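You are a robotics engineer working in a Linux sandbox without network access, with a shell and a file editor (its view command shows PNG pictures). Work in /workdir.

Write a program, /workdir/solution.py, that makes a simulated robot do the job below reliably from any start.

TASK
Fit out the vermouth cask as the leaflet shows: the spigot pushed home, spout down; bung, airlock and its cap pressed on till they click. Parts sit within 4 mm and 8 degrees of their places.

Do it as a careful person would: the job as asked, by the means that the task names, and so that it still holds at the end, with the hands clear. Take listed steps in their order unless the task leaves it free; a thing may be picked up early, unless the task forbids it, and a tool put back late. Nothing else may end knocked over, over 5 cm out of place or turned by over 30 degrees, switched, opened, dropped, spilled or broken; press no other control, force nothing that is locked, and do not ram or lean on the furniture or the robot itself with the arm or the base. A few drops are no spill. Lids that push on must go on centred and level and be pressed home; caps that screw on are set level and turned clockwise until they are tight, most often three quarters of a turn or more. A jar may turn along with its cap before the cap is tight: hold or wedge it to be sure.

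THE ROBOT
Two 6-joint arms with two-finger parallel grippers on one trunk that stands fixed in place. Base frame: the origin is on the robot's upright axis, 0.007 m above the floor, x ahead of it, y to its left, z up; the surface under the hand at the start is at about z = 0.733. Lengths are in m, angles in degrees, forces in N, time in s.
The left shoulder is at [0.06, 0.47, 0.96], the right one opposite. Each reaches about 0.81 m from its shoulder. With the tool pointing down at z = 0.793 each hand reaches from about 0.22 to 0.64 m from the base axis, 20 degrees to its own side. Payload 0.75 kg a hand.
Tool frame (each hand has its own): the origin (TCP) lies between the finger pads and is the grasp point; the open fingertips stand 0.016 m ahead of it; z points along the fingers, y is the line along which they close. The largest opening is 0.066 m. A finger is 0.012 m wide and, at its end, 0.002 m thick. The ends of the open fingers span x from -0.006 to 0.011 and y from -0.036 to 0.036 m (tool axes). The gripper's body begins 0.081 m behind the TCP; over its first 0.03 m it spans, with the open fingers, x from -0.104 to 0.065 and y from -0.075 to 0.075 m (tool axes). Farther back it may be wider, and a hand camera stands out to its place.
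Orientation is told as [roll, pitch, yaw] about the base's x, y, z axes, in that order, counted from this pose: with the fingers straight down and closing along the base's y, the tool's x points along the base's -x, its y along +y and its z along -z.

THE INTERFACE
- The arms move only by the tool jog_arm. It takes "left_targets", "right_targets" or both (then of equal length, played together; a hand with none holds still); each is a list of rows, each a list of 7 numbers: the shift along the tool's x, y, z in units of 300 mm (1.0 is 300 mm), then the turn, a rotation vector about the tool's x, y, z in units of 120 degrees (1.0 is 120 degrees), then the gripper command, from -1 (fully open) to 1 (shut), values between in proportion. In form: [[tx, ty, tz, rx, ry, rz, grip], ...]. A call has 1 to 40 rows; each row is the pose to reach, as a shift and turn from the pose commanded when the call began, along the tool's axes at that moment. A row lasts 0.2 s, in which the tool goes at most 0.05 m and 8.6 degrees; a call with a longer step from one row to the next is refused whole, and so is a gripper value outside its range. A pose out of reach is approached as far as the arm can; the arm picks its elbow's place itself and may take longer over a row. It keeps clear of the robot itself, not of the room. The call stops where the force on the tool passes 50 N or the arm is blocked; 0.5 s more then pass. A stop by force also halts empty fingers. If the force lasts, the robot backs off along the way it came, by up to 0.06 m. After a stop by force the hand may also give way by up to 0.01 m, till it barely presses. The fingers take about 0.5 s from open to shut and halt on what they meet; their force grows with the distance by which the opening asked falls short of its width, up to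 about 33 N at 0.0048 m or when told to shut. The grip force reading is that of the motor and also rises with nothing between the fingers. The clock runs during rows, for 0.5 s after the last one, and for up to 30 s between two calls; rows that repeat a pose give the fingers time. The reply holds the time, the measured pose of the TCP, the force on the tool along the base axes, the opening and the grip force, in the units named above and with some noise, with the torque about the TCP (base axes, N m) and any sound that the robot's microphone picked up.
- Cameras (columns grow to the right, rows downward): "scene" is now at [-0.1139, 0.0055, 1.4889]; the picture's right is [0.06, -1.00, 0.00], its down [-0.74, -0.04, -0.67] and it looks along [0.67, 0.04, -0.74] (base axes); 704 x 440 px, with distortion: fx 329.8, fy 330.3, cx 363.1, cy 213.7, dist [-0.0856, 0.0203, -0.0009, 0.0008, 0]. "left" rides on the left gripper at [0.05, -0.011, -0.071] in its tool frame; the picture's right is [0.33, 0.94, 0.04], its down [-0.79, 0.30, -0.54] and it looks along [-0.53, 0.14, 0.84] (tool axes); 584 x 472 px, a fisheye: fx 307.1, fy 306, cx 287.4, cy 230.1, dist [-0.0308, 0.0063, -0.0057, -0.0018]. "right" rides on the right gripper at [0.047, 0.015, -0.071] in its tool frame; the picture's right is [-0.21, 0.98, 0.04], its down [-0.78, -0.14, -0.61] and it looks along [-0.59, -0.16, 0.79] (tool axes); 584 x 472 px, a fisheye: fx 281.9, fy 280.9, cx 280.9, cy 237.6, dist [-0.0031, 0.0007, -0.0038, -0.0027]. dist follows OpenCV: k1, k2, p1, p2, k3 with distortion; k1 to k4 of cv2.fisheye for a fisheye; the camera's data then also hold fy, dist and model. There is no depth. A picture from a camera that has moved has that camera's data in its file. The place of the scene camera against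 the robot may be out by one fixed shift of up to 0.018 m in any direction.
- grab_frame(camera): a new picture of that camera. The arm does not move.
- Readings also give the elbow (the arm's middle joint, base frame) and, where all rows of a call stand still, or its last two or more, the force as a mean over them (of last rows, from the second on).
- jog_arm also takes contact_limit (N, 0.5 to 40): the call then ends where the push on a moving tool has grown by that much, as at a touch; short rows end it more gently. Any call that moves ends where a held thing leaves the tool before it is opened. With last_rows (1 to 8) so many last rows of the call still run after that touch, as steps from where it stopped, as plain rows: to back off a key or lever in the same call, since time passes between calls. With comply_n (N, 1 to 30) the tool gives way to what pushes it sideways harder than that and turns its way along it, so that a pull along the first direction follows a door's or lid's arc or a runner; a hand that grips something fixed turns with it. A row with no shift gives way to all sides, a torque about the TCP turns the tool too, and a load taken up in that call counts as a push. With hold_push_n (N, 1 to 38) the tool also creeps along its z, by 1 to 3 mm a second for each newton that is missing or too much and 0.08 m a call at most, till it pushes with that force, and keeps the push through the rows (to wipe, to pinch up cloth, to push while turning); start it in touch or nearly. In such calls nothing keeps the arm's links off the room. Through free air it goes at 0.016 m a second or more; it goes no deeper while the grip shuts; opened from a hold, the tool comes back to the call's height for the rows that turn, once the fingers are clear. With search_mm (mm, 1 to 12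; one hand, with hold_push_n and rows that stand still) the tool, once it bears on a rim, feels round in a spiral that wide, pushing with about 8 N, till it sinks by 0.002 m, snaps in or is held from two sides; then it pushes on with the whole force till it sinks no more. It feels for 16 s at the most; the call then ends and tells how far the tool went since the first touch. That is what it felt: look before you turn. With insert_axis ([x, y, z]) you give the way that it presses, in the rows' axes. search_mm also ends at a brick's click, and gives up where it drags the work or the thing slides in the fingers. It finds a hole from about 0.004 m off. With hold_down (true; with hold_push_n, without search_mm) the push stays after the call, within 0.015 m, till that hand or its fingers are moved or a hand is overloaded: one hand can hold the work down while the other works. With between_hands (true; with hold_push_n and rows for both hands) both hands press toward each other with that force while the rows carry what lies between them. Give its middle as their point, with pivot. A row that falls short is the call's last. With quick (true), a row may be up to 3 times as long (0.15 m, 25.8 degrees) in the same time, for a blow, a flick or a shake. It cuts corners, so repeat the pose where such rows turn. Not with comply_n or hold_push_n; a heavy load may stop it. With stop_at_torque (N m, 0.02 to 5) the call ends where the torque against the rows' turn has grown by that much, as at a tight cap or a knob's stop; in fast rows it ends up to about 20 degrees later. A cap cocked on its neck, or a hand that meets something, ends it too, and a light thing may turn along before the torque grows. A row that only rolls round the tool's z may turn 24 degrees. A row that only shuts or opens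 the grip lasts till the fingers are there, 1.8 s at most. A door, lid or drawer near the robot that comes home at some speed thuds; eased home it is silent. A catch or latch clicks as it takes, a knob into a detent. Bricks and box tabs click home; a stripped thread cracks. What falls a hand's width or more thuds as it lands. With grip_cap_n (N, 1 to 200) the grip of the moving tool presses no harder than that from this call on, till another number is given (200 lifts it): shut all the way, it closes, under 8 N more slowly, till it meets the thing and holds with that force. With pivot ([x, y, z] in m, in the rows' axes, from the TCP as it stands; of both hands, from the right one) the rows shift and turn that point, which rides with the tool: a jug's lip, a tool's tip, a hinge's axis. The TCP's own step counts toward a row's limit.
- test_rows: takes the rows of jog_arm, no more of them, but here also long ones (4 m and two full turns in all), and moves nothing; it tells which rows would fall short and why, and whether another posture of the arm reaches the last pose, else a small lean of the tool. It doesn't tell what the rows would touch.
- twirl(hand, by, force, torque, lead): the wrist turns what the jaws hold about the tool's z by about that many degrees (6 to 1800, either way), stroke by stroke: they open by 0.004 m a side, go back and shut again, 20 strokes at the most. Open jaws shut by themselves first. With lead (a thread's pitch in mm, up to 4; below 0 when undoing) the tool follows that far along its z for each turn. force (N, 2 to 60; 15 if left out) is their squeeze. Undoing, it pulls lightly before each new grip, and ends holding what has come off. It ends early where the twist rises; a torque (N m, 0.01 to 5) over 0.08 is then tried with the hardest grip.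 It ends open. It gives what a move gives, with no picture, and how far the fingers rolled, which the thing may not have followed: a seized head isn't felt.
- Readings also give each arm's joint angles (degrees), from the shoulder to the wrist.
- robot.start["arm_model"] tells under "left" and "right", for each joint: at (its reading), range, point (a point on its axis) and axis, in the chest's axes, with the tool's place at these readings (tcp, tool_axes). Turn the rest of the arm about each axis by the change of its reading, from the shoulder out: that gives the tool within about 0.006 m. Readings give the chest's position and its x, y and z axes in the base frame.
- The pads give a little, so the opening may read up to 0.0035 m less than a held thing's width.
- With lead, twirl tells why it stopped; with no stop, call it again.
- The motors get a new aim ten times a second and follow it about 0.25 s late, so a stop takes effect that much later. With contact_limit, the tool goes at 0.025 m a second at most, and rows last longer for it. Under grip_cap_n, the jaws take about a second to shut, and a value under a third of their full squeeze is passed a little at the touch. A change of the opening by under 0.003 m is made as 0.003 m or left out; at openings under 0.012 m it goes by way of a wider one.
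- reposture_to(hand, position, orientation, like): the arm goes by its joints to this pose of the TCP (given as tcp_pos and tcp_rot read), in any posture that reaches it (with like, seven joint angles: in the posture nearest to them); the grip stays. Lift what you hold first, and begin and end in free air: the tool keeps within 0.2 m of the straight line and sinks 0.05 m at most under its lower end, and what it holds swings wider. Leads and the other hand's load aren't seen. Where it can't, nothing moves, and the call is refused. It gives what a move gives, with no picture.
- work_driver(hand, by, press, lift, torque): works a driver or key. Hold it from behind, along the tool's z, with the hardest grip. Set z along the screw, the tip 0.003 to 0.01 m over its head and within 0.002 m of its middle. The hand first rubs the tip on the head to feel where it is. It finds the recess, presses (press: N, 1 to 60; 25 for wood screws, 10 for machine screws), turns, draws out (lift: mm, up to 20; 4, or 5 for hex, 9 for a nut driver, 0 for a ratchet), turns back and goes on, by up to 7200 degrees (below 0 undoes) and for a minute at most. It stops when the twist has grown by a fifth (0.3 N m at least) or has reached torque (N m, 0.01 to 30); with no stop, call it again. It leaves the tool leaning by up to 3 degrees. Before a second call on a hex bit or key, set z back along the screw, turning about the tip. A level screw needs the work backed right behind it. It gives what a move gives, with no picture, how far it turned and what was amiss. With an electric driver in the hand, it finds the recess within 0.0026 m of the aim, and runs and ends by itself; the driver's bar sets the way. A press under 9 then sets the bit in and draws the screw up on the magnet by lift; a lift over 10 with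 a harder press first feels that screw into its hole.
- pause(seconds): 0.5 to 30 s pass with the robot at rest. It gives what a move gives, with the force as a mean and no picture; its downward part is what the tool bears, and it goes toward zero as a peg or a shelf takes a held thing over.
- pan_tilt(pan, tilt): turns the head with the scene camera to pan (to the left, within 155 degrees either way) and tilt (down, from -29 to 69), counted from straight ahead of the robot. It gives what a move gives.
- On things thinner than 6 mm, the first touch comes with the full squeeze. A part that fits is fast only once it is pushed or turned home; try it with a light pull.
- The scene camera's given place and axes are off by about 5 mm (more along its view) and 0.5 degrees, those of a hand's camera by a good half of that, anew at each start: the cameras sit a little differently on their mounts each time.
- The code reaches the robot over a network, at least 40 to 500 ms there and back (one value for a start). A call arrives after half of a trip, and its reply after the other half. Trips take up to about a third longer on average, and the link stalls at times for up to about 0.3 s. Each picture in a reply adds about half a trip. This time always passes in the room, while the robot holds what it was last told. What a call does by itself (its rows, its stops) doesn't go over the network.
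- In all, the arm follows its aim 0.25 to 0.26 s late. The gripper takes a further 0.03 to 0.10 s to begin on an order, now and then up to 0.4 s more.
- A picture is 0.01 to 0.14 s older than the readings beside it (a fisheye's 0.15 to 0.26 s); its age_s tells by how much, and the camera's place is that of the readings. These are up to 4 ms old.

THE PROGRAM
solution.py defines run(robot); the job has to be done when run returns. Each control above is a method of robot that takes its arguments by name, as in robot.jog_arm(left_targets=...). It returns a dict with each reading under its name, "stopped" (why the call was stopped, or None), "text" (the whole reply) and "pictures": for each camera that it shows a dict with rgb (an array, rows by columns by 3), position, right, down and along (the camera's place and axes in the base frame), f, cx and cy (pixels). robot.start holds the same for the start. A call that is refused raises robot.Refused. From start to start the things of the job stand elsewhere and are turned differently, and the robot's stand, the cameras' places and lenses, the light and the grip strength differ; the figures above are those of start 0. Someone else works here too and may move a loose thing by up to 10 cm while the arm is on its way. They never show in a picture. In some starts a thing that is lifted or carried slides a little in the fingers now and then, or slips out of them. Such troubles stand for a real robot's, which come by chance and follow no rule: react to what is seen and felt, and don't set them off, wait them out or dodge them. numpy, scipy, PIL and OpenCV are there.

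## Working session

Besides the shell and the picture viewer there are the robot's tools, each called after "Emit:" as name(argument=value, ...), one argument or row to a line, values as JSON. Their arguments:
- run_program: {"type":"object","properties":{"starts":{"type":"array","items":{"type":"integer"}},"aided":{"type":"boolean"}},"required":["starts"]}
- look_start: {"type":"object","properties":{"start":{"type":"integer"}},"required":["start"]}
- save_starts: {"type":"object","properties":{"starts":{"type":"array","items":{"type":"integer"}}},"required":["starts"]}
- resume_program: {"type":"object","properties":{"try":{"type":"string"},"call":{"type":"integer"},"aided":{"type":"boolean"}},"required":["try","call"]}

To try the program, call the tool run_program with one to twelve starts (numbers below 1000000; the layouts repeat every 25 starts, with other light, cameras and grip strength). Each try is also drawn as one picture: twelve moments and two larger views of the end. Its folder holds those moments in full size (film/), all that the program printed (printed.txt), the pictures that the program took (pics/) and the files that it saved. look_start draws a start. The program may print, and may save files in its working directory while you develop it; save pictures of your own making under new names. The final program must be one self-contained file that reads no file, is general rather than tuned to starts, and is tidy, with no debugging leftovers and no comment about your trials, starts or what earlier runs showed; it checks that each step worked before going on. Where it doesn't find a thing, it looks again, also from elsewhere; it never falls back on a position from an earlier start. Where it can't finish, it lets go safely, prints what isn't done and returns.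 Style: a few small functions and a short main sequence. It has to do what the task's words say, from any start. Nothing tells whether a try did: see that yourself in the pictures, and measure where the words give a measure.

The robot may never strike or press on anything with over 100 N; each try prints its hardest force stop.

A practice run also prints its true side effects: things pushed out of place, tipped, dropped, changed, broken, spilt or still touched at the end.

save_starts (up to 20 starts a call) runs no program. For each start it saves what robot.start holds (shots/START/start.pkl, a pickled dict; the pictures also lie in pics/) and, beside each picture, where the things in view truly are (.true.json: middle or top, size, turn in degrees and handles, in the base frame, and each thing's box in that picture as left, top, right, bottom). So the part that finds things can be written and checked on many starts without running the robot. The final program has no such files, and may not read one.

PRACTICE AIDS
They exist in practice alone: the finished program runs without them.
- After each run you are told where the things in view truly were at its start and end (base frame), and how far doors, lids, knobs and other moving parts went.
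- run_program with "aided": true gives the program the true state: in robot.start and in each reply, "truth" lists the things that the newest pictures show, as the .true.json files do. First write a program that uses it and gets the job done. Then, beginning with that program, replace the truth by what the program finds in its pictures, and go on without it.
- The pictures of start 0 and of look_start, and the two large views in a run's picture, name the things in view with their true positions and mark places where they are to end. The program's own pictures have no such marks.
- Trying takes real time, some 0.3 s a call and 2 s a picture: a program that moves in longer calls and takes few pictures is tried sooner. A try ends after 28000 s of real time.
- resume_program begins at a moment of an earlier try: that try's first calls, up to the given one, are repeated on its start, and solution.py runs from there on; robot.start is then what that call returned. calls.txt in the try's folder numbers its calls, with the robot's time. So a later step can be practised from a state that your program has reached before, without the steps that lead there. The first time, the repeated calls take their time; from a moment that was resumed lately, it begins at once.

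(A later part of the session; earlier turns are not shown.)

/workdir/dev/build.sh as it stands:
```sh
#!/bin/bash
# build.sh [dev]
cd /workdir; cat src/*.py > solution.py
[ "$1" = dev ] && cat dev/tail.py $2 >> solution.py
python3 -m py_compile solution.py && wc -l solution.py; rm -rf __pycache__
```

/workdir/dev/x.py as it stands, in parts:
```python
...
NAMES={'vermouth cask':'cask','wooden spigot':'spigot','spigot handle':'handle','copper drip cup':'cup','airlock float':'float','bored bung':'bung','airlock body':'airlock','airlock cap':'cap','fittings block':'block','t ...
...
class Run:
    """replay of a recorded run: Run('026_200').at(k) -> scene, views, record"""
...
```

```bash
cd /workdir; grep -B3 -A3 "SETBACK" runs/071_start{954,2020,522}/log.txt -h | cut -c1-210; echo; awk '/VISIT#[0-9]+ spigot/{f=1} /VISIT#[0-9]+ bung/{f=0} f' runs/071_start807/log.txt | grep -v "  cask \[" | cut -c1-170
```

```text
[235 510s]   push 24 F [ 1.8  0.9 18.8] [ 1.3 -0.2  1.1  0.1 -0.2 -0.2] w 30.4
[236 512s]   push 30 F [10.7 20.5 28.7] [ 2.4 -0.6 -0.9  0.1 -0.5 -0.2] w 30.4
[237 513s]    TEXT jog_arm ['stopped in row 3 (right hand): the force on the tool passed its limit at 50 N (the readings are from after the stop); the commanded pose is now the measured one']
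[238 514s] SETBACK stopped in row 3 (right hand): the force on the tool passed its limit at 50 N (the readings are from after the stop); the commanded pose is now the measured one ['push_home', 'press', 'push',
[242 519s]   cask [0.81] [ 0.1  0.1 -0.4  0.  -0.   0.3]
[242 519s]   watch#48 bung seat [0.56, 0.65, 0.61] [-2.5  0.8  1.5 -0.1  0.2 -0.4] misfit [-0.4  0.1  0.1  0.  -0.2  0.3]
[242 519s] VISIT#49 bung left cost 1.6 tilt 0 h 21 w 32.3 at [381. 120. 914.] q [ -47.   25.   77.   -0.   78. -123.]
--
[265 566s]   cask [0.85] [-0.1 -0.2 -0.1  0.   0.   0. ]
[265 566s] VISIT#51 airlock right cost 2.2 tilt 12 h 49 w 36.1 at [ 361. -254.  758.] q [ 44.  13. 131. -20.  32.  40.]
[273 584s]   cask [0.0] [ 0.  0.  0. -0.  0. -0.]
[273 584s] SETBACK the airlock is not where it should be ['fit_parts', 'carry', 'visit', 'watch'] [48.1, 52.2]
[273 584s]   watch#52 airlock table [0.0, 0.0] [ 0. -0.  0. -0.  0.  0.]
[331 705s] survey#53
[331 705s]   cask [0.77] [-0.1 -0.   0.  -0.   0.  -0. ]
--
[88 196s]   watch#8 cup seat [0.8, 0.83, 0.82] [ 2.  -0.6 -1.1  0.  -0.2  0.3] misfit [ 1.9 -0.4 -0.   0.  -0.1  0.2]
[88 196s] VISIT#9 spigot left cost 1.2 tilt 9 h 61 w 20.0 at [383. 282. 745.] q [-17.  19. 124. -14.  36.  84.]
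[96 218s]   cask [0.67] [ 0.7 -0.4  0.2  0.1 -0.2  0.2]
[96 218s] SETBACK the spigot is not where it should be ['fit_parts', 'carry', 'visit', 'watch'] [36.0, 66.0]
[96 218s]   watch#10 spigot table [0.05, 0.05] [ 0.  0.  0. -0.  0. -0.]
[157 345s] survey#11
[157 345s]   cask [0.72] [-0.3 -0.1 -0.1 -0.   0.1 -0. ]
--
[151 394s]   watch#26 handle seat [0.55, 0.7, 0.63] [ 1.5  0.2  1.1 -0.2  0.6  0.5] misfit [ 0.5  0.  -0.   0.   0.3  0.8]
[151 394s] VISIT#27 bung right cost 2.9 tilt 60 h 23 w 34.4 at [ 508. -273.  747.] q [ 16.  29. 128. -28. -40.  12.]
[156 410s]   cask [0.6] [ 0.1 -0.8 -0.  -0.  -0.1 -0.3]
[156 410s] SETBACK the bung is not where it should be ['fit_parts', 'carry', 'visit', 'watch'] [35.7, 50.1]
[156 410s]   watch#28 bung table [0.13, 0.14] [ 0.  0.  0.  0. -0. -0.]
[216 562s] survey#29
[216 562s]   cask [0.75] [-0.  -0.1  0.1 -0.1  0.  -0. ]

[86 188s] VISIT#9 spigot left cost 1.2 tilt 9 h 53 w 20.1 at [294. 394. 744.] q [ -35.   11.  137.   13.   37. -129.]
[93 208s]   watch#10 spigot table [0.76, 0.75] [-0.6  0.1 -0.  -0.   0.7 -0. ]
[95 212s]   settle 1 [-0.1  0.7  0.1 -0.1  0.1  0.2] F [ 3.  -3.4  7.2]
[96 213s]   width 18.8
[97 214s] INSERT#11 spigot left cost 2.0 tilt 31 h 53 w 20.1 at [321. 116. 816.] q [-74.  33.  94.  21.  77. -72.]
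[101 222s]   watch#12 spigot hand [0.7, 0.71] [ 0.3  1.3  0.  -0.8  0.3 -0.4] misfit [-0.5  0.6 42.1  0.2 -0.3 59.3]
[103 224s]   watch#13 spigot hand [0.72, 0.73] [ 0.1 -0.2  0.3 -0.5 -0.1  0. ] misfit [-0.9  0.5 34.2 -0.1 -0.  59.4]
[104 226s]   settle 1 [ 0.5 -0.3  0.5 -0.2 -0.1  0. ] F [-2.6  7.1 -3.4]
[106 228s]   watch#14 spigot hand [0.69, 0.7] [-0.2  0.1 -0.2  0.  -0.3  0. ] misfit [ 0.3  0.6 20.3 -0.3 -0.3 60.1]
[108 233s]   settle 1 [ 1.7  0.2 -0.3 -0.2  0.2 -0.3] F [-10.2  18.7   4.3]
[112 238s]   watch#15 spigot seat [0.77, 0.78, 0.75] [-0.5  0.6 -0.6 -0.7 -0.2  0. ] misfit [-0.7  0.4 -0.3 -0.2 -0.7 59.9]
[112 238s] VISIT#16 spigot left cost 3.4 tilt 18 h 53 w 20.1 at [323. 116. 816.] q [-72.  46.  76.  27.  95. -67.]
[116 245s]   watch#17 spigot seat [0.74, 0.74, 0.74] [-0.1 -0.4  0.2 -0.5  0.1  1.3] misfit [-0.4  0.1 -0.1 -0.8 -0.9 61.2]
[118 249s]   settle 1 [-0.1  0.7  0.8 -0.   0.  -0.1] F [-6.8 10.4  4.5]
[119 250s]   width 18.8
[120 250s]   watch#18 spigot hand [0.71, 0.71] [-0.   0.2 -0.3 -1.2  0.1  1. ] misfit [-0.2 -0.3 -0.1 -1.5 -0.6 59.8]
[124 265s]   settle 1 [ 1.  -0.1 -0.1 -0.1 -0.1  0.3] F [-4.3 11.4  2.6]
[128 270s]   watch#19 spigot seat [0.76, 0.77, 0.72] [-0.   0.4  0.7  0.7 -1.8 -0.7] misfit [-0.2  0.2  0.2  0.4 -1.7 -0.8]
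[128 270s] VISIT#20 handle right cost 1.7 tilt 20 h 35 w 8.7 at [ 377. -243.  731.] q [ 45.  26. 106. -22.  58. 126.]
[136 289s]   watch#21 handle table [0.66, 0.65] [-0.2  0.1  0.1  0.  -0.   0.5]
[138 292s]   settle 1 [ 0.1 -0.3 -0.9  0.2 -0.2 -0.1] F [2.  3.6 6. ]
[139 294s]   width 8.4
[140 295s] INSERT#22 handle right cost 2.1 tilt 21 h 35 w 8.7 at [236. 128. 810.] q [74. 45. 56.  1. 58. -9.]
[144 306s]   watch#23 spigot seat [0.78, 0.78, 0.75] [ 0.  -0.6  0.1 -0.4  0.6 -0.1] misfit [-0.2 -0.5  0.2  0.1 -1.1 -0.9]
[144 306s]   watch#24 handle hand [0.56, 0.57] [-0.4  0.  -0.3  0.2 -0.3 -0.1] misfit [-0.1  0.8 30.5 -0.  -0.7 -0.3]
[146 309s]   watch#25 spigot seat [0.75, 0.75, 0.71] [-0.5  0.2 -0.   0.2  0.2 -0.1] misfit [-0.7 -0.2  0.2  0.3 -0.9 -1. ]
[146 309s]   watch#26 handle hand [0.44, 0.55] [ 2.   0.6  2.4 -1.2  7.6  0.5] misfit [-1.7 -5.  23.  -7.6  1.3 -0.5]
[147 312s]   settle 1 [-0.1  1.   0.8 -0.1 -0.   0.2] F [ 7.1 26.1 -3.3]
[149 315s]   watch#27 spigot seat [0.74, 0.76, 0.67] [-0.2  0.4 -0.  -0.4 -0.3  2.6] misfit [-0.8  0.2  0.2 -0.1 -1.2  1.6]
[149 315s]   watch#28 handle hand [0.54, 0.59] [-0.3  0.2 -0.1  0.1 -0.3  0. ] misfit [ 0.2  1.9 18.5  4.   0.3  0.2]
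[151 318s]   watch#29 spigot seat [0.77, 0.78, 0.74] [ 0.1 -0.4 -0.1  0.6  0.1  1.3] misfit [-0.7 -0.2  0.1  0.5 -1.1  2.9]
[151 318s]   watch#30 handle hand [0.49, 0.57] [ 0.4  0.  -0.9  0.8 -2.9  0.2] misfit [-0.   1.2 25.3  4.3 -0.7 -1. ]
[153 322s]   settle 2 [ 0.5  0.4  0.2  0.1 -0.  -0. ] F [ -8.2 -26.   -0.7]
[155 324s]   watch#31 spigot seat [0.76, 0.77, 0.74] [ 0.5  0.2 -0.1 -1.1 -0.8  3.3] misfit [-0.2 -0.   0.1 -0.6 -1.9  6.1]
[155 324s]   watch#32 handle hand [0.53, 0.56] [-0.2 -0.1  0.   0.1 -0.1 -0.1] misfit [ 0.1  1.4 20.1  4.1  0.7  1.1]
[155 324s] SETBACK the handle does not go in ['assemble', 'fit_parts', 'carry', 'insert'] [36.7, 8.4]
[155 324s] SET_DOWN#33 handle right cost 1.7 tilt 20 h 35 w 8.7 at [ 377. -243.  731.] q [ 45.  26. 106. -22.  58. 126.]
[159 336s]   watch#34 handle hand [0.6, 0.68] [-0.   0.5  2.1  1.  -2.6 -1.2]
[161 340s]   settle 2 [ 0.1 -0.3  0.8 -0.1 -0.   0. ] F [-4.  -4.3  2.5]
[166 347s]   watch#35 handle table [0.66, 0.66] [ 0.2  0.9 -0.5 -0.1 -0.1 -0.5]
[223 458s] survey#36
[223 458s] STOCK#37 missing []
[223 458s] VISIT#38 spigot left cost 1.2 tilt 24 h 53 w 20.1 at [323. 116. 816.] q [-70.  26. 106.  29.  56. -78.]
[230 501s]   watch#39 spigot seat [0.71, 0.72, 0.7] [-0.1  0.5 -0.   1.1 -0.   4.5] misfit [-0.4  0.4  0.   0.5 -1.9 10.6]
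[235 508s]   settle 4 [ 0.   0.3  0.  -0.   0.  -0.2] F [-4.6 13.1  3.4]
[236 510s]   width 18.8
[237 510s]   watch#40 spigot hand [0.69, 0.7] [-0.2  0.6 -0.7 -0.5  0.1  0.9] misfit [ 0.2  0.3  0.1 -0.2 -1.7  9.8]
[239 514s]   settle 1 [ 1.2  0.2  0.3 -0.   0.2 -0.3] F [-6.4 16.2  3.6]
[243 519s]   watch#41 spigot seat [0.74, 0.76, 0.73] [ 0.5 -0.6  0.9  0.  -1.6 -0.4] misfit [-0.2  0.1  0.5  0.3 -1.5 -0.3]
[243 519s] VISIT#42 handle right cost 1.2 tilt 30 h 33 w 35.6 at [ 377. -244.  731.] q [33. 41. 82.  5. 86.  8.]
[251 536s]   watch#43 handle table [0.63, 0.63] [ 0.1 -0.2  0.3 -0.  -0.1 -0.4]
[253 539s]   settle 1 [ 0.5  0.1 -1.1  0.1 -0.  -0.1] F [3.9 1.7 5.5]
[254 540s]   width 35.0
[255 542s] INSERT#44 handle right cost 1.5 tilt 31 h 33 w 35.6 at [235. 128. 810.] q [  83.   49.   52.  -31.   66. -110.]
[260 554s]   watch#45 spigot seat [0.7, 0.71, 0.69] [ 0.   0.1 -0.6 -0.5  1.5  3. ] misfit [-0.1  0.2 -0.1 -0.2 -0.   2.7]
[260 554s]   watch#46 handle hand [0.59, 0.61] [ 0.6  0.7  0.2 -0.  -0.3 -0. ] misfit [-1.4 -1.9 28.5  1.8 -1.6 30.1]
[262 557s]   watch#47 spigot seat [0.71, 0.72, 0.67] [ 0.2 -0.1 -0.1  0.2  0.1  0.2] misfit [ 0.   0.1 -0.1 -0.1  0.1  2.9]
[262 557s]   watch#48 handle hand [0.59, 0.59] [-0.2  0.2 -0.1  0.1 -0.2 -0.1] misfit [-0.1 -1.4 24.1 -0.1 -0.  30.2]
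[263 559s]   settle 1 [-0.5  0.6 -0.   0.  -0.3 -0.1] F [ -4.1 -31.4  -0.7]
[265 561s]   watch#49 spigot seat [0.75, 0.76, 0.66] [-0.1 -0.4 -0.1  0.2  0.  -1.1] misfit [-0.1 -0.2 -0.2  0.1  0.1  1.7]
[265 561s]   watch#50 handle hand [0.6, 0.61] [-0.1  0.  -0.1  0.1 -0.1  0. ] misfit [ 0.7 -0.6 10.9 -0.9  0.5 30.1]
[268 567s]   settle 1 [-1.7 -0.5 -0.4 -0.1 -0.1 -0.2] F [ 2.  26.1 -4.7]
[272 572s]   watch#51 spigot seat [0.56, 0.58, 0.53] [-0.  -0.2  0.   0.2 -0.1 -6.3] misfit [-0.  -0.2  0.   0.2 -0.1 -6.3]
[272 572s]   watch#52 handle seat [0.5, 0.67, 0.52] [-0.6  2.6  1.   0.6  0.8  2.1] misfit [-0.5  1.5 -0.1  0.2  1.  32.2]
[272 572s] VISIT#53 handle left cost 2.0 tilt 23 h 33 w 35.6 at [234. 130. 812.] q [-74.  16. 114.  27.  51.  98.]
[281 595s]   watch#54 spigot seat [0.61, 0.62, 0.57] [-0.8  0.3  0.3 -0.3 -0.1  3.5] misfit [-0.8  0.2  0.3 -0.1 -0.2 -2.8]
[281 595s]   watch#55 handle seat [0.61, 0.65, 0.62] [-0.6 -0.5  0.1 -0.5 -0.9 -1.9] misfit [-0.7  0.7  0.  -0.1 -0.  30.3]
[281 595s] VISIT#56 handle left cost 1.7 tilt 22 h 33 w 35.6 at [235. 130. 812.] q [-73.  14. 117.  27.  46.  98.]
[285 601s]   watch#57 spigot seat [0.58, 0.59, 0.55] [-0.  -0.1 -0.2  0.1 -0.1  3.2] misfit [-0.9  0.1  0.2  0.  -0.3  0.4]
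[285 601s]   watch#58 handle seat [0.61, 0.62, 0.55] [-0.5 -0.5 -0.1  0.4 -0.4  0. ] misfit [-0.9  0.  -0.1  0.4 -0.2 30.4]
[287 605s]   settle 1 [-0.7 -0.5 -0.7  0.1  0.2 -0.1] F [ 0.3 -3.5  6.5]
[288 606s]   width 35.0
[289 606s]   watch#59 handle hand [0.54, 0.57] [ 0.3 -0.5  0.1  0.   0.4  0.1] misfit [-0.7  0.7 -0.1  0.6 -0.6 30.3]
[296 620s]   settle 4 [-2.4  0.6 -0.4 -0.2 -0.1  0.3] F [-9.  12.2  3.1]
[300 625s]   watch#60 spigot seat [0.58, 0.6, 0.56] [-0.5  0.1  0.2 -0.  -0.2  2.1] misfit [-0.5  0.1  0.2 -0.  -0.2  2.1]
[300 625s]   watch#61 handle seat [0.65, 0.64, 0.62] [-1.   0.3  1.   0.1 -0.1 -0.6] misfit [-0.5 -0.3 -0.  -0.   0.  -1. ]
```

```bash
cd /workdir/dev; cat q4.py; cat chk.py
```

```text
# lateral error of the believed part-to-seat offset at insertion
from x import *
for d in sorted(sum([glob.glob('/workdir/runs/%s*/rec.pkl'%p) for p in sys.argv[1:]],[])):
    R=Run(d.split('/')[-2]);tr=lambda r:{NAMES.get(t['name']):np.array(t['centre'])*1e3 for v in r['views'] for t in v['pic']['truth'] or []}
    for n in('bung','cap'):
        home=[tr(r) for r in R.rec if r['kind']=='watch' and 'bung' in r['snapped'] and 'bung' in tr(r) and 'cask' in tr(r)]
        if not home: continue
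        off=np.mean([h['bung']-h['cask'] for h in home],0);E=[];E2=[];Zs=[]
        for k,r in enumerate(R.rec[:-1]):
            if r['kind']=='watch' and r['name']==n and any(a['load']==n for a in r['arms']):
                T=tr(r)
                if 'cask' not in T or n not in T or norm((T[n]-T['cask']-off)[:2])>10: continue
                S,V,_=R.at(k);t=S.things[n];S.watch(V[0],t);c=S.things['cask']
                E.append((t.middle-c.place(197.5*Z))-(T[n]-T['cask']-off));ray=unit(t.middle-V[0].eye);Zs.append(c.pose[2,3]-S.things['table'].pose[2,3]);tilt=c.pose[:2,2]/DEG
        if E: print(R.name,n,V[0].arm.side[0],len(E),'err',np.mean(E,0),'sd',np.std(E,0),'ray',ray,'cask dz %.1f'%np.mean(Zs),tilt)
# rows: start, cask x y z yaw, spigot x y z yaw, handle x y z yaw, cup, float, bung, airlock, cap (x y z, mm)
from x import *
def nominal(k):
    T={'cask':Thing('cask',CASK,np.eye(4),k)}
    for n,p in PARTS.items(): T[n]=Thing(n,p.shape,T[p.host].pose@pose(p.seat[:3,3]*(k-1))@p.seat,k)
    M={n:(lambda c:(c.min(0)+c.max(0))/2)(t.place(t.shape.corners)) for n,t in T.items()}
    return {n:M[n]-M['cask'] for n in PARTS}
for line in sys.stdin:
    v=np.array(line.split(),float);n=int(v[0]);N=nominal(lay_k(n));c=v[1:4];R=spin(Z,-(v[4]+90)*DEG)
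    P=dict(spigot=v[5:8],handle=v[9:12],**dict(zip(('cup','float','bung','airlock','cap'),v[13:].reshape(-1,3))))
    print(n,*['%s %.1f'%(m[:3],norm(apply(R,p-c)-N[m])) for m,p in P.items()],'yaw',v[8]-v[4],(v[12]-v[4]+90)%180-90)
```

```bash
cd /workdir/dev; cat > g4.py <<'E'
from x import *
O=[]
for d in sorted(glob.glob('/workdir/runs/0[3-6]*/rec.pkl')):
    try: R=Run(d.split('/')[-2])
    except Exception: continue
    tr=lambda r:{NAMES.get(t['name']):np.array(t['centre'])*1e3 for v in r['views'] for t in v['pic'].get('truth') or []}
    E=[T['float']-T['airlock'] for r in R.rec if all(a['load']!='float' for a in r['arms']) and 'float' in r['fitted'] for T in [tr(r)] if 'float' in T and 'airlock' in T]
    if E: O.append(norm(E[-1][:2]))
print(len(O),np.sort(O))
E
python g4.py
```

```text
120 [0.  0.  0.  0.  0.  0.  0.  0.  0.  0.  0.  0.  0.  0.  0.  0.  0.  1.  1.  1.  1.  1.  1.  1.  1.  1.  1.  1.  1.  1.  1.  1.  1.  1.  1.  1.  1.  1.  1.  1.  1.  1.  1.  1.  1.  1.  1.  1.  1.
 1.  1.  1.  1.  1.  1.  1.  1.  1.  1.  1.  1.  1.  1.  1.  1.  1.  1.  1.  1.  1.4 1.4 1.4 1.4 1.4 1.4 1.4 1.4 1.4 1.4 1.4 1.4 1.4 1.4 1.4 1.4 1.4 1.4 1.4 1.4 1.4 1.4 1.4 1.4 1.4 1.4 1.4 2.  2.
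 2.  2.  2.  2.  2.  2.  2.  2.  2.  2.2 2.2 2.2 2.2 2.2 2.2 2.2 2.2 2.2 2.2 2.8 3.  3.2]
```

```bash
cd /workdir/dev; ./build.sh; python -m pyflakes ../solution.py 2>&1 | head; awk 'length>130' ../solution.py | wc -l
```

```text
1568 solution.py
python3.13: No module named pyflakes
4
```

Emit:
run_program(
  starts=[1013,1014,1015,1017,1018,1019,1020,1021,1022,1023,1024,1025],
)

```text
start 1013: the program ran to its end; ended at 913 s after 426 calls; force stops 0; side effects: none; picture: runs/072_start1013/film.png
truly, at the start (base frame, m): vermouth cask middle [0.426, 0.184, 0.838], turned -95.0 degrees; wooden spigot middle [0.5, 0.357, 0.75], turned 82.0 degrees; spigot handle middle [0.559, -0.174, 0.757], turned 12.0 degrees; copper drip cup middle [0.25, 0.43, 0.75], turned -131.0 degrees; airlock float middle [0.614, 0.116, 0.763], turned -139.0 degrees; bored bung middle [0.441, 0.012, 0.75], turned -49.0 degrees; airlock body middle [0.452, -0.067, 0.756], turned 125.0 degrees; airlock cap middle [0.33, 0.02, 0.75], turned 37.0 degrees; tap rest middle [0.444, 0.432, 0.758], turned -85.0 degrees; leaflet middle [0.675, 0.387, 0.862], turned -77.0 degrees; fittings block middle [0.559, -0.051, 0.748], turned -78.0 degrees
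truly, at the end (base frame, m): vermouth cask middle [0.426, 0.188, 0.838], turned -95.0 degrees; wooden spigot middle [0.355, 0.194, 0.81], turned -95.0 degrees; spigot handle middle [0.317, 0.197, 0.833], turned 84.0 degrees; copper drip cup middle [0.317, 0.197, 0.763], turned 52.0 degrees; airlock float middle [0.474, 0.183, 0.994], turned -139.0 degrees; bored bung middle [0.474, 0.183, 0.942], turned -41.0 degrees; airlock body middle [0.474, 0.183, 0.973], turned -119.0 degrees; airlock cap middle [0.474, 0.183, 1.014], turned 7.0 degrees; tap rest middle [0.444, 0.432, 0.758], turned -85.0 degrees
Looking again, because the bung is not where it should be
All parts are fitted.

start 1014: the program ran to its end; ended at 2219 s after 825 calls; force stops 0; side effects: none; picture: runs/072_start1014/film.png
truly, at the start (base frame, m): vermouth cask middle [0.347, 0.046, 0.837], turned 180.0 degrees; wooden spigot middle [0.384, 0.345, 0.756], turned 163.0 degrees; spigot handle middle [0.32, -0.237, 0.763], turned 3.0 degrees; copper drip cup middle [0.273, 0.309, 0.756], turned 9.0 degrees; airlock float middle [0.613, -0.064, 0.768], turned -93.0 degrees; bored bung middle [0.203, -0.276, 0.756], turned -91.0 degrees; airlock body middle [0.498, -0.016, 0.762], turned -50.0 degrees; airlock cap middle [0.295, -0.307, 0.756], turned -60.0 degrees; fittings block middle [0.419, -0.267, 0.782], turned -151.0 degrees; tap rest middle [0.486, 0.225, 0.763], turned -90.0 degrees; leaflet middle [0.684, 0.194, 0.873], turned -99.0 degrees
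truly, at the end (base frame, m): vermouth cask middle [0.343, 0.05, 0.837], turned -179.0 degrees; wooden spigot middle [0.342, 0.116, 0.811], turned -179.0 degrees; spigot handle middle [0.341, 0.151, 0.832], turned 2.0 degrees; copper drip cup middle [0.341, 0.15, 0.768], turned 172.0 degrees; airlock float middle [0.347, 0.008, 0.98], turned -66.0 degrees; bored bung middle [0.344, 0.006, 0.933], turned 110.0 degrees; airlock body middle [0.344, 0.006, 0.961], turned -120.0 degrees; airlock cap middle [0.344, 0.006, 0.999], turned 38.0 degrees; fittings block middle [0.419, -0.267, 0.782], turned -151.0 degrees; tap rest middle [0.486, 0.225, 0.763], turned -90.0 degrees
Looking again, because the spigot is not where it should be
Looking again, because the left hand missed the handle
Looking again, because the handle does not go in
Looking again, because the spigot is not where it should be
All parts are fitted.

start 1015: the program ran to its end; ended at 939 s after 429 calls; force stops 0; side effects: none; picture: runs/072_start1015/film.png
truly, at the start (base frame, m): vermouth cask middle [0.406, 0.202, 0.833], turned -72.0 degrees; wooden spigot middle [0.369, 0.366, 0.76], turned 35.0 degrees; spigot handle middle [0.414, 0.094, 0.759], turned 125.0 degrees; copper drip cup middle [0.284, 0.459, 0.752], turned -103.0 degrees; airlock float middle [0.632, -0.082, 0.764], turned -140.0 degrees; bored bung middle [0.48, -0.164, 0.752], turned 180.0 degrees; airlock body middle [0.296, -0.048, 0.758], turned 174.0 degrees; airlock cap middle [0.386, -0.128, 0.752], turned -120.0 degrees; fittings block middle [0.504, -0.043, 0.75], turned -62.0 degrees; tap rest middle [0.415, 0.459, 0.759], turned -29.0 degrees; leaflet middle [0.678, 0.387, 0.88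], turned -78.0 degrees
truly, at the end (base frame, m): vermouth cask middle [0.406, 0.202, 0.833], turned -72.0 degrees; wooden spigot middle [0.344, 0.181, 0.807], turned -71.0 degrees; spigot handle middle [0.311, 0.17, 0.828], turned 108.0 degrees; copper drip cup middle [0.311, 0.171, 0.764], turned 122.0 degrees; airlock float middle [0.446, 0.217, 0.975], turned -36.0 degrees; bored bung middle [0.447, 0.216, 0.928], turned 75.0 degrees; airlock body middle [0.447, 0.216, 0.957], turned 120.0 degrees; airlock cap middle [0.447, 0.216, 0.994], turned -97.0 degrees; tap rest middle [0.415, 0.459, 0.759], turned -29.0 degrees
Looking again, because the left hand missed the bung
All parts are fitted.

start 1017: the program ran to its end; ended at 637 s after 311 calls; force stops 0; side effects: none; picture: runs/072_start1017/film.png
truly, at the start (base frame, m): vermouth cask middle [0.411, 0.058, 0.851], turned -79.0 degrees; wooden spigot middle [0.565, 0.233, 0.759], turned -49.0 degrees; spigot handle middle [0.435, -0.204, 0.767], turned 52.0 degrees; copper drip cup middle [0.303, 0.216, 0.76], turned 32.0 degrees; airlock float middle [0.395, -0.293, 0.773], turned -138.0 degrees; bored bung middle [0.349, -0.213, 0.76], turned 68.0 degrees; airlock body middle [0.315, -0.083, 0.766], turned 45.0 degrees; airlock cap middle [0.493, -0.067, 0.76], turned 30.0 degrees; tap rest middle [0.41, 0.27, 0.768], turned -108.0 degrees
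truly, at the end (base frame, m): vermouth cask middle [0.411, 0.058, 0.851], turned -79.0 degrees; wooden spigot middle [0.339, 0.044, 0.821], turned -79.0 degrees; spigot handle middle [0.3, 0.036, 0.846], turned 101.0 degrees; copper drip cup middle [0.303, 0.036, 0.773], turned -131.0 degrees; airlock float middle [0.46, 0.067, 1.012], turned -49.0 degrees; bored bung middle [0.46, 0.068, 0.958], turned 161.0 degrees; airlock body middle [0.46, 0.068, 0.991], turned 109.0 degrees; airlock cap middle [0.46, 0.068, 1.033], turned 4.0 degrees; tap rest middle [0.41, 0.27, 0.768], turned -108.0 degrees
All parts are fitted.

start 1018: the program ran to its end; ended at 742 s after 349 calls; force stops 0; side effects: none; picture: runs/072_start1018/film.png
truly, at the start (base frame, m): vermouth cask middle [0.397, -0.001, 0.839], turned -105.0 degrees; wooden spigot middle [0.574, 0.152, 0.753], turned -111.0 degrees; spigot handle middle [0.323, -0.2, 0.76], turned 22.0 degrees; copper drip cup middle [0.304, 0.171, 0.753], turned 22.0 degrees; airlock float middle [0.424, -0.119, 0.765], turned -146.0 degrees; bored bung middle [0.197, -0.172, 0.753], turned 79.0 degrees; airlock body middle [0.374, -0.383, 0.759], turned 126.0 degrees; airlock cap middle [0.266, -0.296, 0.753], turned -159.0 degrees; fittings block middle [0.428, -0.254, 0.751], turned -136.0 degrees; tap rest middle [0.438, 0.254, 0.76], turned -147.0 degrees
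truly, at the end (base frame, m): vermouth cask middle [0.396, -0.002, 0.839], turned -105.0 degrees; wooden spigot middle [0.329, 0.016, 0.811], turned -105.0 degrees; spigot handle middle [0.293, 0.025, 0.834], turned 75.0 degrees; copper drip cup middle [0.294, 0.024, 0.765], turned 179.0 degrees; airlock float middle [0.441, -0.014, 0.99], turned 174.0 degrees; bored bung middle [0.441, -0.014, 0.94], turned -74.0 degrees; airlock body middle [0.441, -0.014, 0.97], turned -138.0 degrees; airlock cap middle [0.441, -0.014, 1.01], turned 115.0 degrees; fittings block middle [0.428, -0.254, 0.751], turned -136.0 degrees; tap rest middle [0.438, 0.254, 0.76], turned -147.0 degrees
Looking again, because the spigot is not where it should be
All parts are fitted.

start 1019: the program ran to its end; ended at 642 s after 313 calls; force stops 0; side effects: none; picture: runs/072_start1019/film.png
truly, at the start (base frame, m): vermouth cask middle [0.35, 0.024, 0.833], turned -82.0 degrees; wooden spigot middle [0.454, 0.143, 0.748], turned -155.0 degrees; spigot handle middle [0.284, -0.142, 0.755], turned 63.0 degrees; copper drip cup middle [0.25, 0.198, 0.749], turned -85.0 degrees; airlock float middle [0.348, -0.085, 0.761], turned -145.0 degrees; bored bung middle [0.33, -0.191, 0.748], turned -179.0 degrees; airlock body middle [0.315, -0.255, 0.754], turned -157.0 degrees; airlock cap middle [0.464, -0.306, 0.748], turned -95.0 degrees; tap rest middle [0.375, 0.274, 0.756], turned -133.0 degrees; fittings block middle [0.476, -0.166, 0.746], turned -101.0 degrees; leaflet middle [0.602, 0.309, 0.877], turned -80.0 degrees
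truly, at the end (base frame, m): vermouth cask middle [0.35, 0.023, 0.833], turned -82.0 degrees; wooden spigot middle [0.282, 0.014, 0.806], turned -82.0 degrees; spigot handle middle [0.246, 0.009, 0.828], turned -83.0 degrees; copper drip cup middle [0.247, 0.011, 0.761], turned 97.0 degrees; airlock float middle [0.395, 0.029, 0.981], turned 176.0 degrees; bored bung middle [0.395, 0.029, 0.932], turned -87.0 degrees; airlock body middle [0.395, 0.029, 0.962], turned -107.0 degrees; airlock cap middle [0.395, 0.029, 1.001], turned -128.0 degrees; tap rest middle [0.375, 0.274, 0.756], turned -133.0 degrees; leaflet middle [0.602, 0.309, 0.877], turned -80.0 degrees
All parts are fitted.

start 1020: the program ran to its end; ended at 862 s after 368 calls; force stops 0; side effects: none; picture: runs/072_start1020/film.png
truly, at the start (base frame, m): vermouth cask middle [0.393, 0.057, 0.837], turned -94.0 degrees; wooden spigot middle [0.378, 0.332, 0.748], turned -85.0 degrees; spigot handle middle [0.525, -0.132, 0.755], turned -19.0 degrees; copper drip cup middle [0.337, -0.216, 0.748], turned 145.0 degrees; airlock float middle [0.373, -0.102, 0.761], turned -106.0 degrees; bored bung middle [0.352, -0.292, 0.748], turned 86.0 degrees; airlock body middle [0.299, -0.113, 0.754], turned -142.0 degrees; airlock cap middle [0.523, 0.218, 0.748], turned 86.0 degrees; tap rest middle [0.423, 0.247, 0.756], turned -127.0 degrees; fittings block middle [0.443, -0.179, 0.746], turned -94.0 degrees; leaflet middle [0.69, 0.169, 0.858], turned -98.0 degrees
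truly, at the end (base frame, m): vermouth cask middle [0.393, 0.056, 0.837], turned -93.0 degrees; wooden spigot middle [0.321, 0.06, 0.808], turned -93.0 degrees; spigot handle middle [0.283, 0.062, 0.832], turned -93.0 degrees; copper drip cup middle [0.283, 0.062, 0.761], turned 36.0 degrees; airlock float middle [0.441, 0.052, 0.994], turned -145.0 degrees; bored bung middle [0.441, 0.053, 0.942], turned 85.0 degrees; airlock body middle [0.441, 0.053, 0.974], turned -101.0 degrees; airlock cap middle [0.441, 0.053, 1.015], turned 151.0 degrees; tap rest middle [0.423, 0.247, 0.756], turned -127.0 degrees; fittings block middle [0.443, -0.179, 0.746], turned -94.0 degrees
Looking again, because the cup is not where it should be
All parts are fitted.

start 1021: the program ran to its end; ended at 636 s after 323 calls; force stops 0; side effects: none; picture: runs/072_start1021/film.png
truly, at the start (base frame, m): vermouth cask middle [0.347, 0.179, 0.841], turned -88.0 degrees; wooden spigot middle [0.374, 0.506, 0.755], turned 1.0 degrees; spigot handle middle [0.573, -0.202, 0.762], turned -164.0 degrees; copper drip cup middle [0.458, 0.318, 0.755], turned 137.0 degrees; airlock float middle [0.376, -0.187, 0.768], turned 104.0 degrees; bored bung middle [0.33, 0.044, 0.755], turned -56.0 degrees; airlock body middle [0.255, -0.14, 0.761], turned -38.0 degrees; airlock cap middle [0.594, 0.071, 0.755], turned -128.0 degrees; fittings block middle [0.481, -0.045, 0.782], turned -110.0 degrees; tap rest middle [0.365, 0.353, 0.763], turned -79.0 degrees; leaflet middle [0.628, 0.376, 0.885], turned -81.0 degrees
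truly, at the end (base frame, m): vermouth cask middle [0.347, 0.179, 0.841], turned -88.0 degrees; wooden spigot middle [0.277, 0.177, 0.813], turned -88.0 degrees; spigot handle middle [0.241, 0.176, 0.836], turned -89.0 degrees; copper drip cup middle [0.242, 0.176, 0.767], turned -103.0 degrees; airlock float middle [0.393, 0.179, 0.992], turned 162.0 degrees; bored bung middle [0.393, 0.18, 0.942], turned -164.0 degrees; airlock body middle [0.393, 0.18, 0.972], turned -125.0 degrees; airlock cap middle [0.393, 0.18, 1.012], turned -92.0 degrees; tap rest middle [0.365, 0.353, 0.763], turned -79.0 degrees; leaflet middle [0.628, 0.376, 0.885], turned -81.0 degrees
All parts are fitted.

start 1022: the program ran to its end; ended at 662 s after 283 calls; force stops 0; side effects: none; picture: runs/072_start1022/film.png
truly, at the start (base frame, m): vermouth cask middle [0.481, 0.104, 0.845], turned -87.0 degrees; wooden spigot middle [0.633, 0.428, 0.758], turned -75.0 degrees; spigot handle middle [0.467, -0.001, 0.766], turned -129.0 degrees; copper drip cup middle [0.439, -0.087, 0.759], turned 122.0 degrees; airlock float middle [0.358, -0.025, 0.772], turned -179.0 degrees; bored bung middle [0.507, -0.27, 0.759], turned -176.0 degrees; airlock body middle [0.358, -0.099, 0.765], turned -100.0 degrees; airlock cap middle [0.384, 0.32, 0.759], turned 96.0 degrees; fittings block middle [0.558, -0.127, 0.757], turned -79.0 degrees
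truly, at the end (base frame, m): vermouth cask middle [0.483, 0.105, 0.845], turned -87.0 degrees; wooden spigot middle [0.413, 0.101, 0.817], turned -87.0 degrees; spigot handle middle [0.376, 0.099, 0.84], turned -89.0 degrees; copper drip cup middle [0.377, 0.098, 0.771], turned 66.0 degrees; airlock float middle [0.53, 0.107, 0.997], turned 160.0 degrees; bored bung middle [0.53, 0.107, 0.947], turned -168.0 degrees; airlock body middle [0.53, 0.107, 0.977], turned -125.0 degrees; airlock cap middle [0.53, 0.107, 1.017], turned 133.0 degrees
All parts are fitted.

start 1023: the program ran to its end; ended at 907 s after 395 calls; force stops 0; side effects: none; picture: runs/072_start1023/film.png
truly, at the start (base frame, m): vermouth cask middle [0.462, 0.053, 0.838], turned -91.0 degrees; wooden spigot middle [0.568, 0.174, 0.756], turned -176.0 degrees; spigot handle middle [0.448, -0.117, 0.763], turned 94.0 degrees; copper drip cup middle [0.503, -0.073, 0.757], turned -63.0 degrees; airlock float middle [0.374, -0.32, 0.768], turned 31.0 degrees; bored bung middle [0.389, -0.173, 0.756], turned -1.0 degrees; airlock body middle [0.637, -0.082, 0.762], turned 133.0 degrees; airlock cap middle [0.33, 0.171, 0.756], turned 48.0 degrees; tap rest middle [0.523, 0.294, 0.763], turned -81.0 degrees; fittings block middle [0.526, -0.218, 0.754], turned -84.0 degrees; leaflet middle [0.723, 0.211, 0.871], turned -85.0 degrees
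truly, at the end (base frame, m): vermouth cask middle [0.462, 0.052, 0.838], turned -91.0 degrees; wooden spigot middle [0.396, 0.053, 0.811], turned -91.0 degrees; spigot handle middle [0.362, 0.053, 0.833], turned 89.0 degrees; copper drip cup middle [0.361, 0.052, 0.768], turned -98.0 degrees; airlock float middle [0.507, 0.051, 0.981], turned -14.0 degrees; bored bung middle [0.506, 0.051, 0.933], turned 33.0 degrees; airlock body middle [0.506, 0.051, 0.962], turned -61.0 degrees; airlock cap middle [0.506, 0.051, 0.999], turned 108.0 degrees; tap rest middle [0.523, 0.294, 0.763], turned -81.0 degrees
Looking again, because the spigot is not where it should be
All parts are fitted.

start 1024: the program ran to its end; ended at 799 s after 376 calls; force stops 0; side effects: none; picture: runs/072_start1024/film.png
truly, at the start (base frame, m): vermouth cask middle [0.409, 0.057, 0.838], turned -102.0 degrees; wooden spigot middle [0.386, 0.146, 0.757], turned 168.0 degrees; spigot handle middle [0.316, -0.124, 0.764], turned -13.0 degrees; copper drip cup middle [0.518, 0.236, 0.758], turned 57.0 degrees; airlock float middle [0.37, -0.1, 0.769], turned 75.0 degrees; bored bung middle [0.457, -0.062, 0.757], turned -99.0 degrees; airlock body middle [0.298, -0.28, 0.763], turned -72.0 degrees; airlock cap middle [0.407, -0.305, 0.757], turned -156.0 degrees; fittings block middle [0.428, -0.181, 0.783], turned -96.0 degrees; tap rest middle [0.422, 0.32, 0.765], turned -45.0 degrees
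truly, at the end (base frame, m): vermouth cask middle [0.408, 0.055, 0.838], turned -101.0 degrees; wooden spigot middle [0.344, 0.067, 0.812], turned -101.0 degrees; spigot handle middle [0.31, 0.074, 0.833], turned -101.0 degrees; copper drip cup middle [0.312, 0.074, 0.769], turned 61.0 degrees; airlock float middle [0.45, 0.047, 0.979], turned 126.0 degrees; bored bung middle [0.45, 0.046, 0.932], turned -99.0 degrees; airlock body middle [0.45, 0.046, 0.961], turned -109.0 degrees; airlock cap middle [0.45, 0.046, 0.998], turned 168.0 degrees; tap rest middle [0.422, 0.32, 0.765], turned -45.0 degrees; fittings block middle [0.428, -0.181, 0.783], turned -96.0 degrees
Looking again, because the bung is not where it should be
All parts are fitted.

start 1025: the program ran to its end; ended at 901 s after 395 calls; force stops 0; side effects: none; picture: runs/072_start1025/film.png
truly, at the start (base frame, m): vermouth cask middle [0.46, -0.038, 0.827], turned -94.0 degrees; wooden spigot middle [0.647, 0.282, 0.746], turned -42.0 degrees; spigot handle middle [0.407, 0.121, 0.752], turned -90.0 degrees; copper drip cup middle [0.357, 0.243, 0.746], turned 59.0 degrees; airlock float middle [0.561, -0.212, 0.758], turned -90.0 degrees; bored bung middle [0.272, -0.377, 0.746], turned -157.0 degrees; airlock body middle [0.307, -0.155, 0.752], turned 87.0 degrees; airlock cap middle [0.28, -0.238, 0.746], turned 161.0 degrees; tap rest middle [0.579, 0.169, 0.753], turned -97.0 degrees
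truly, at the end (base frame, m): vermouth cask middle [0.461, -0.041, 0.827], turned -94.0 degrees; wooden spigot middle [0.396, -0.036, 0.801], turned -94.0 degrees; spigot handle middle [0.361, -0.034, 0.822], turned -94.0 degrees; copper drip cup middle [0.363, -0.034, 0.757], turned 117.0 degrees; airlock float middle [0.505, -0.043, 0.969], turned -114.0 degrees; bored bung middle [0.505, -0.044, 0.922], turned 99.0 degrees; airlock body middle [0.505, -0.044, 0.951], turned -145.0 degrees; airlock cap middle [0.505, -0.044, 0.988], turned 74.0 degrees; fittings block middle [0.46, -0.346, 0.744], turned -83.0 degrees
Looking again, because the cup is not where it should be
All parts are fitted.
```

```bash
cd /workdir/dev; cat > e072.txt <<'E'
1013 426 188 838 -95 355 194 810 -95 317 197 833 84 317 197 763 474 183 994 474 183 942 474 183 973 474 183 1014
1014 343 50 837 -179 342 116 811 -179 341 151 832 2 341 150 768 347 8 980 344 6 933 344 6 961 344 6 999
1015 406 202 833 -72 344 181 807 -71 311 170 828 108 311 171 764 446 217 975 447 216 928 447 216 957 447 216 994
1017 411 58 851 -79 339 44 821 -79 300 36 846 101 303 36 773 460 67 1012 460 68 958 460 68 991 460 68 1033
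1018 396 -2 839 -105 329 16 811 -105 293 25 834 75 294 24 765 441 -14 990 441 -14 940 441 -14 970 441 -14 1010
1019 350 23 833 -82 282 14 806 -82 246 9 828 -83 247 11 761 395 29 981 395 29 932 395 29 962 395 29 1001
1020 393 56 837 -93 321 60 808 -93 283 62 832 -93 283 62 761 441 52 994 441 53 942 441 53 974 441 53 1015
1021 347 179 841 -88 277 177 813 -88 241 176 836 -89 242 176 767 393 179 992 393 180 942 393 180 972 393 180 1012
1022 483 105 845 -87 413 101 817 -87 376 99 840 -89 377 98 771 530 107 997 530 107 947 530 107 977 530 107 1017
1023 462 52 838 -91 396 53 811 -91 362 53 833 89 361 52 768 507 51 981 506 51 933 506 51 962 506 51 999
1024 408 55 838 -101 344 67 812 -101 310 74 833 -101 312 74 769 450 47 979 450 46 932 450 46 961 450 46 998
1025 461 -41 827 -94 396 -36 801 -94 361 -34 822 -94 363 -34 757 505 -43 969 505 -44 922 505 -44 951 505 -44 988
E
python chk.py < e072.txt
```

```text
1013 spi 1.6 han 3.5 cup 1.6 flo 3.3 bun 1.1 air 1.3 cap 2.0 yaw 0.0 -1.0
1014 spi 1.4 han 3.8 cup 1.0 flo 4.5 bun 1.0 air 0.8 cap 1.9 yaw 0.0 1.0
1015 spi 1.8 han 3.7 cup 0.9 flo 2.7 bun 0.8 air 1.1 cap 1.2 yaw 1.0 0.0
1017 spi 2.7 han 3.4 cup 2.0 flo 2.5 bun 0.8 air 1.1 cap 1.4 yaw 0.0 0.0
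1018 spi 2.1 han 3.5 cup 1.4 flo 1.9 bun 0.1 air 0.2 cap 1.1 yaw 0.0 0.0
1019 spi 1.6 han 3.7 cup 2.5 flo 1.6 bun 0.5 air 0.7 cap 1.2 yaw 0.0 -1.0
1020 spi 2.1 han 3.4 cup 1.0 flo 2.7 bun 0.6 air 1.3 cap 1.7 yaw 0.0 0.0
1021 spi 2.0 han 3.6 cup 1.0 flo 2.9 bun 0.8 air 1.0 cap 1.8 yaw 0.0 -1.0
1022 spi 1.9 han 3.6 cup 1.6 flo 2.5 bun 1.0 air 1.0 cap 1.7 yaw 0.0 -2.0
1023 spi 2.4 han 3.6 cup 2.4 flo 2.3 bun 0.5 air 0.4 cap 0.4 yaw 0.0 0.0
1024 spi 1.8 han 3.7 cup 0.6 flo 1.9 bun 1.0 air 1.3 cap 1.6 yaw 0.0 0.0
1025 spi 1.9 han 3.6 cup 1.1 flo 1.9 bun 0.3 air 0.8 cap 0.9 yaw 0.0 0.0
```

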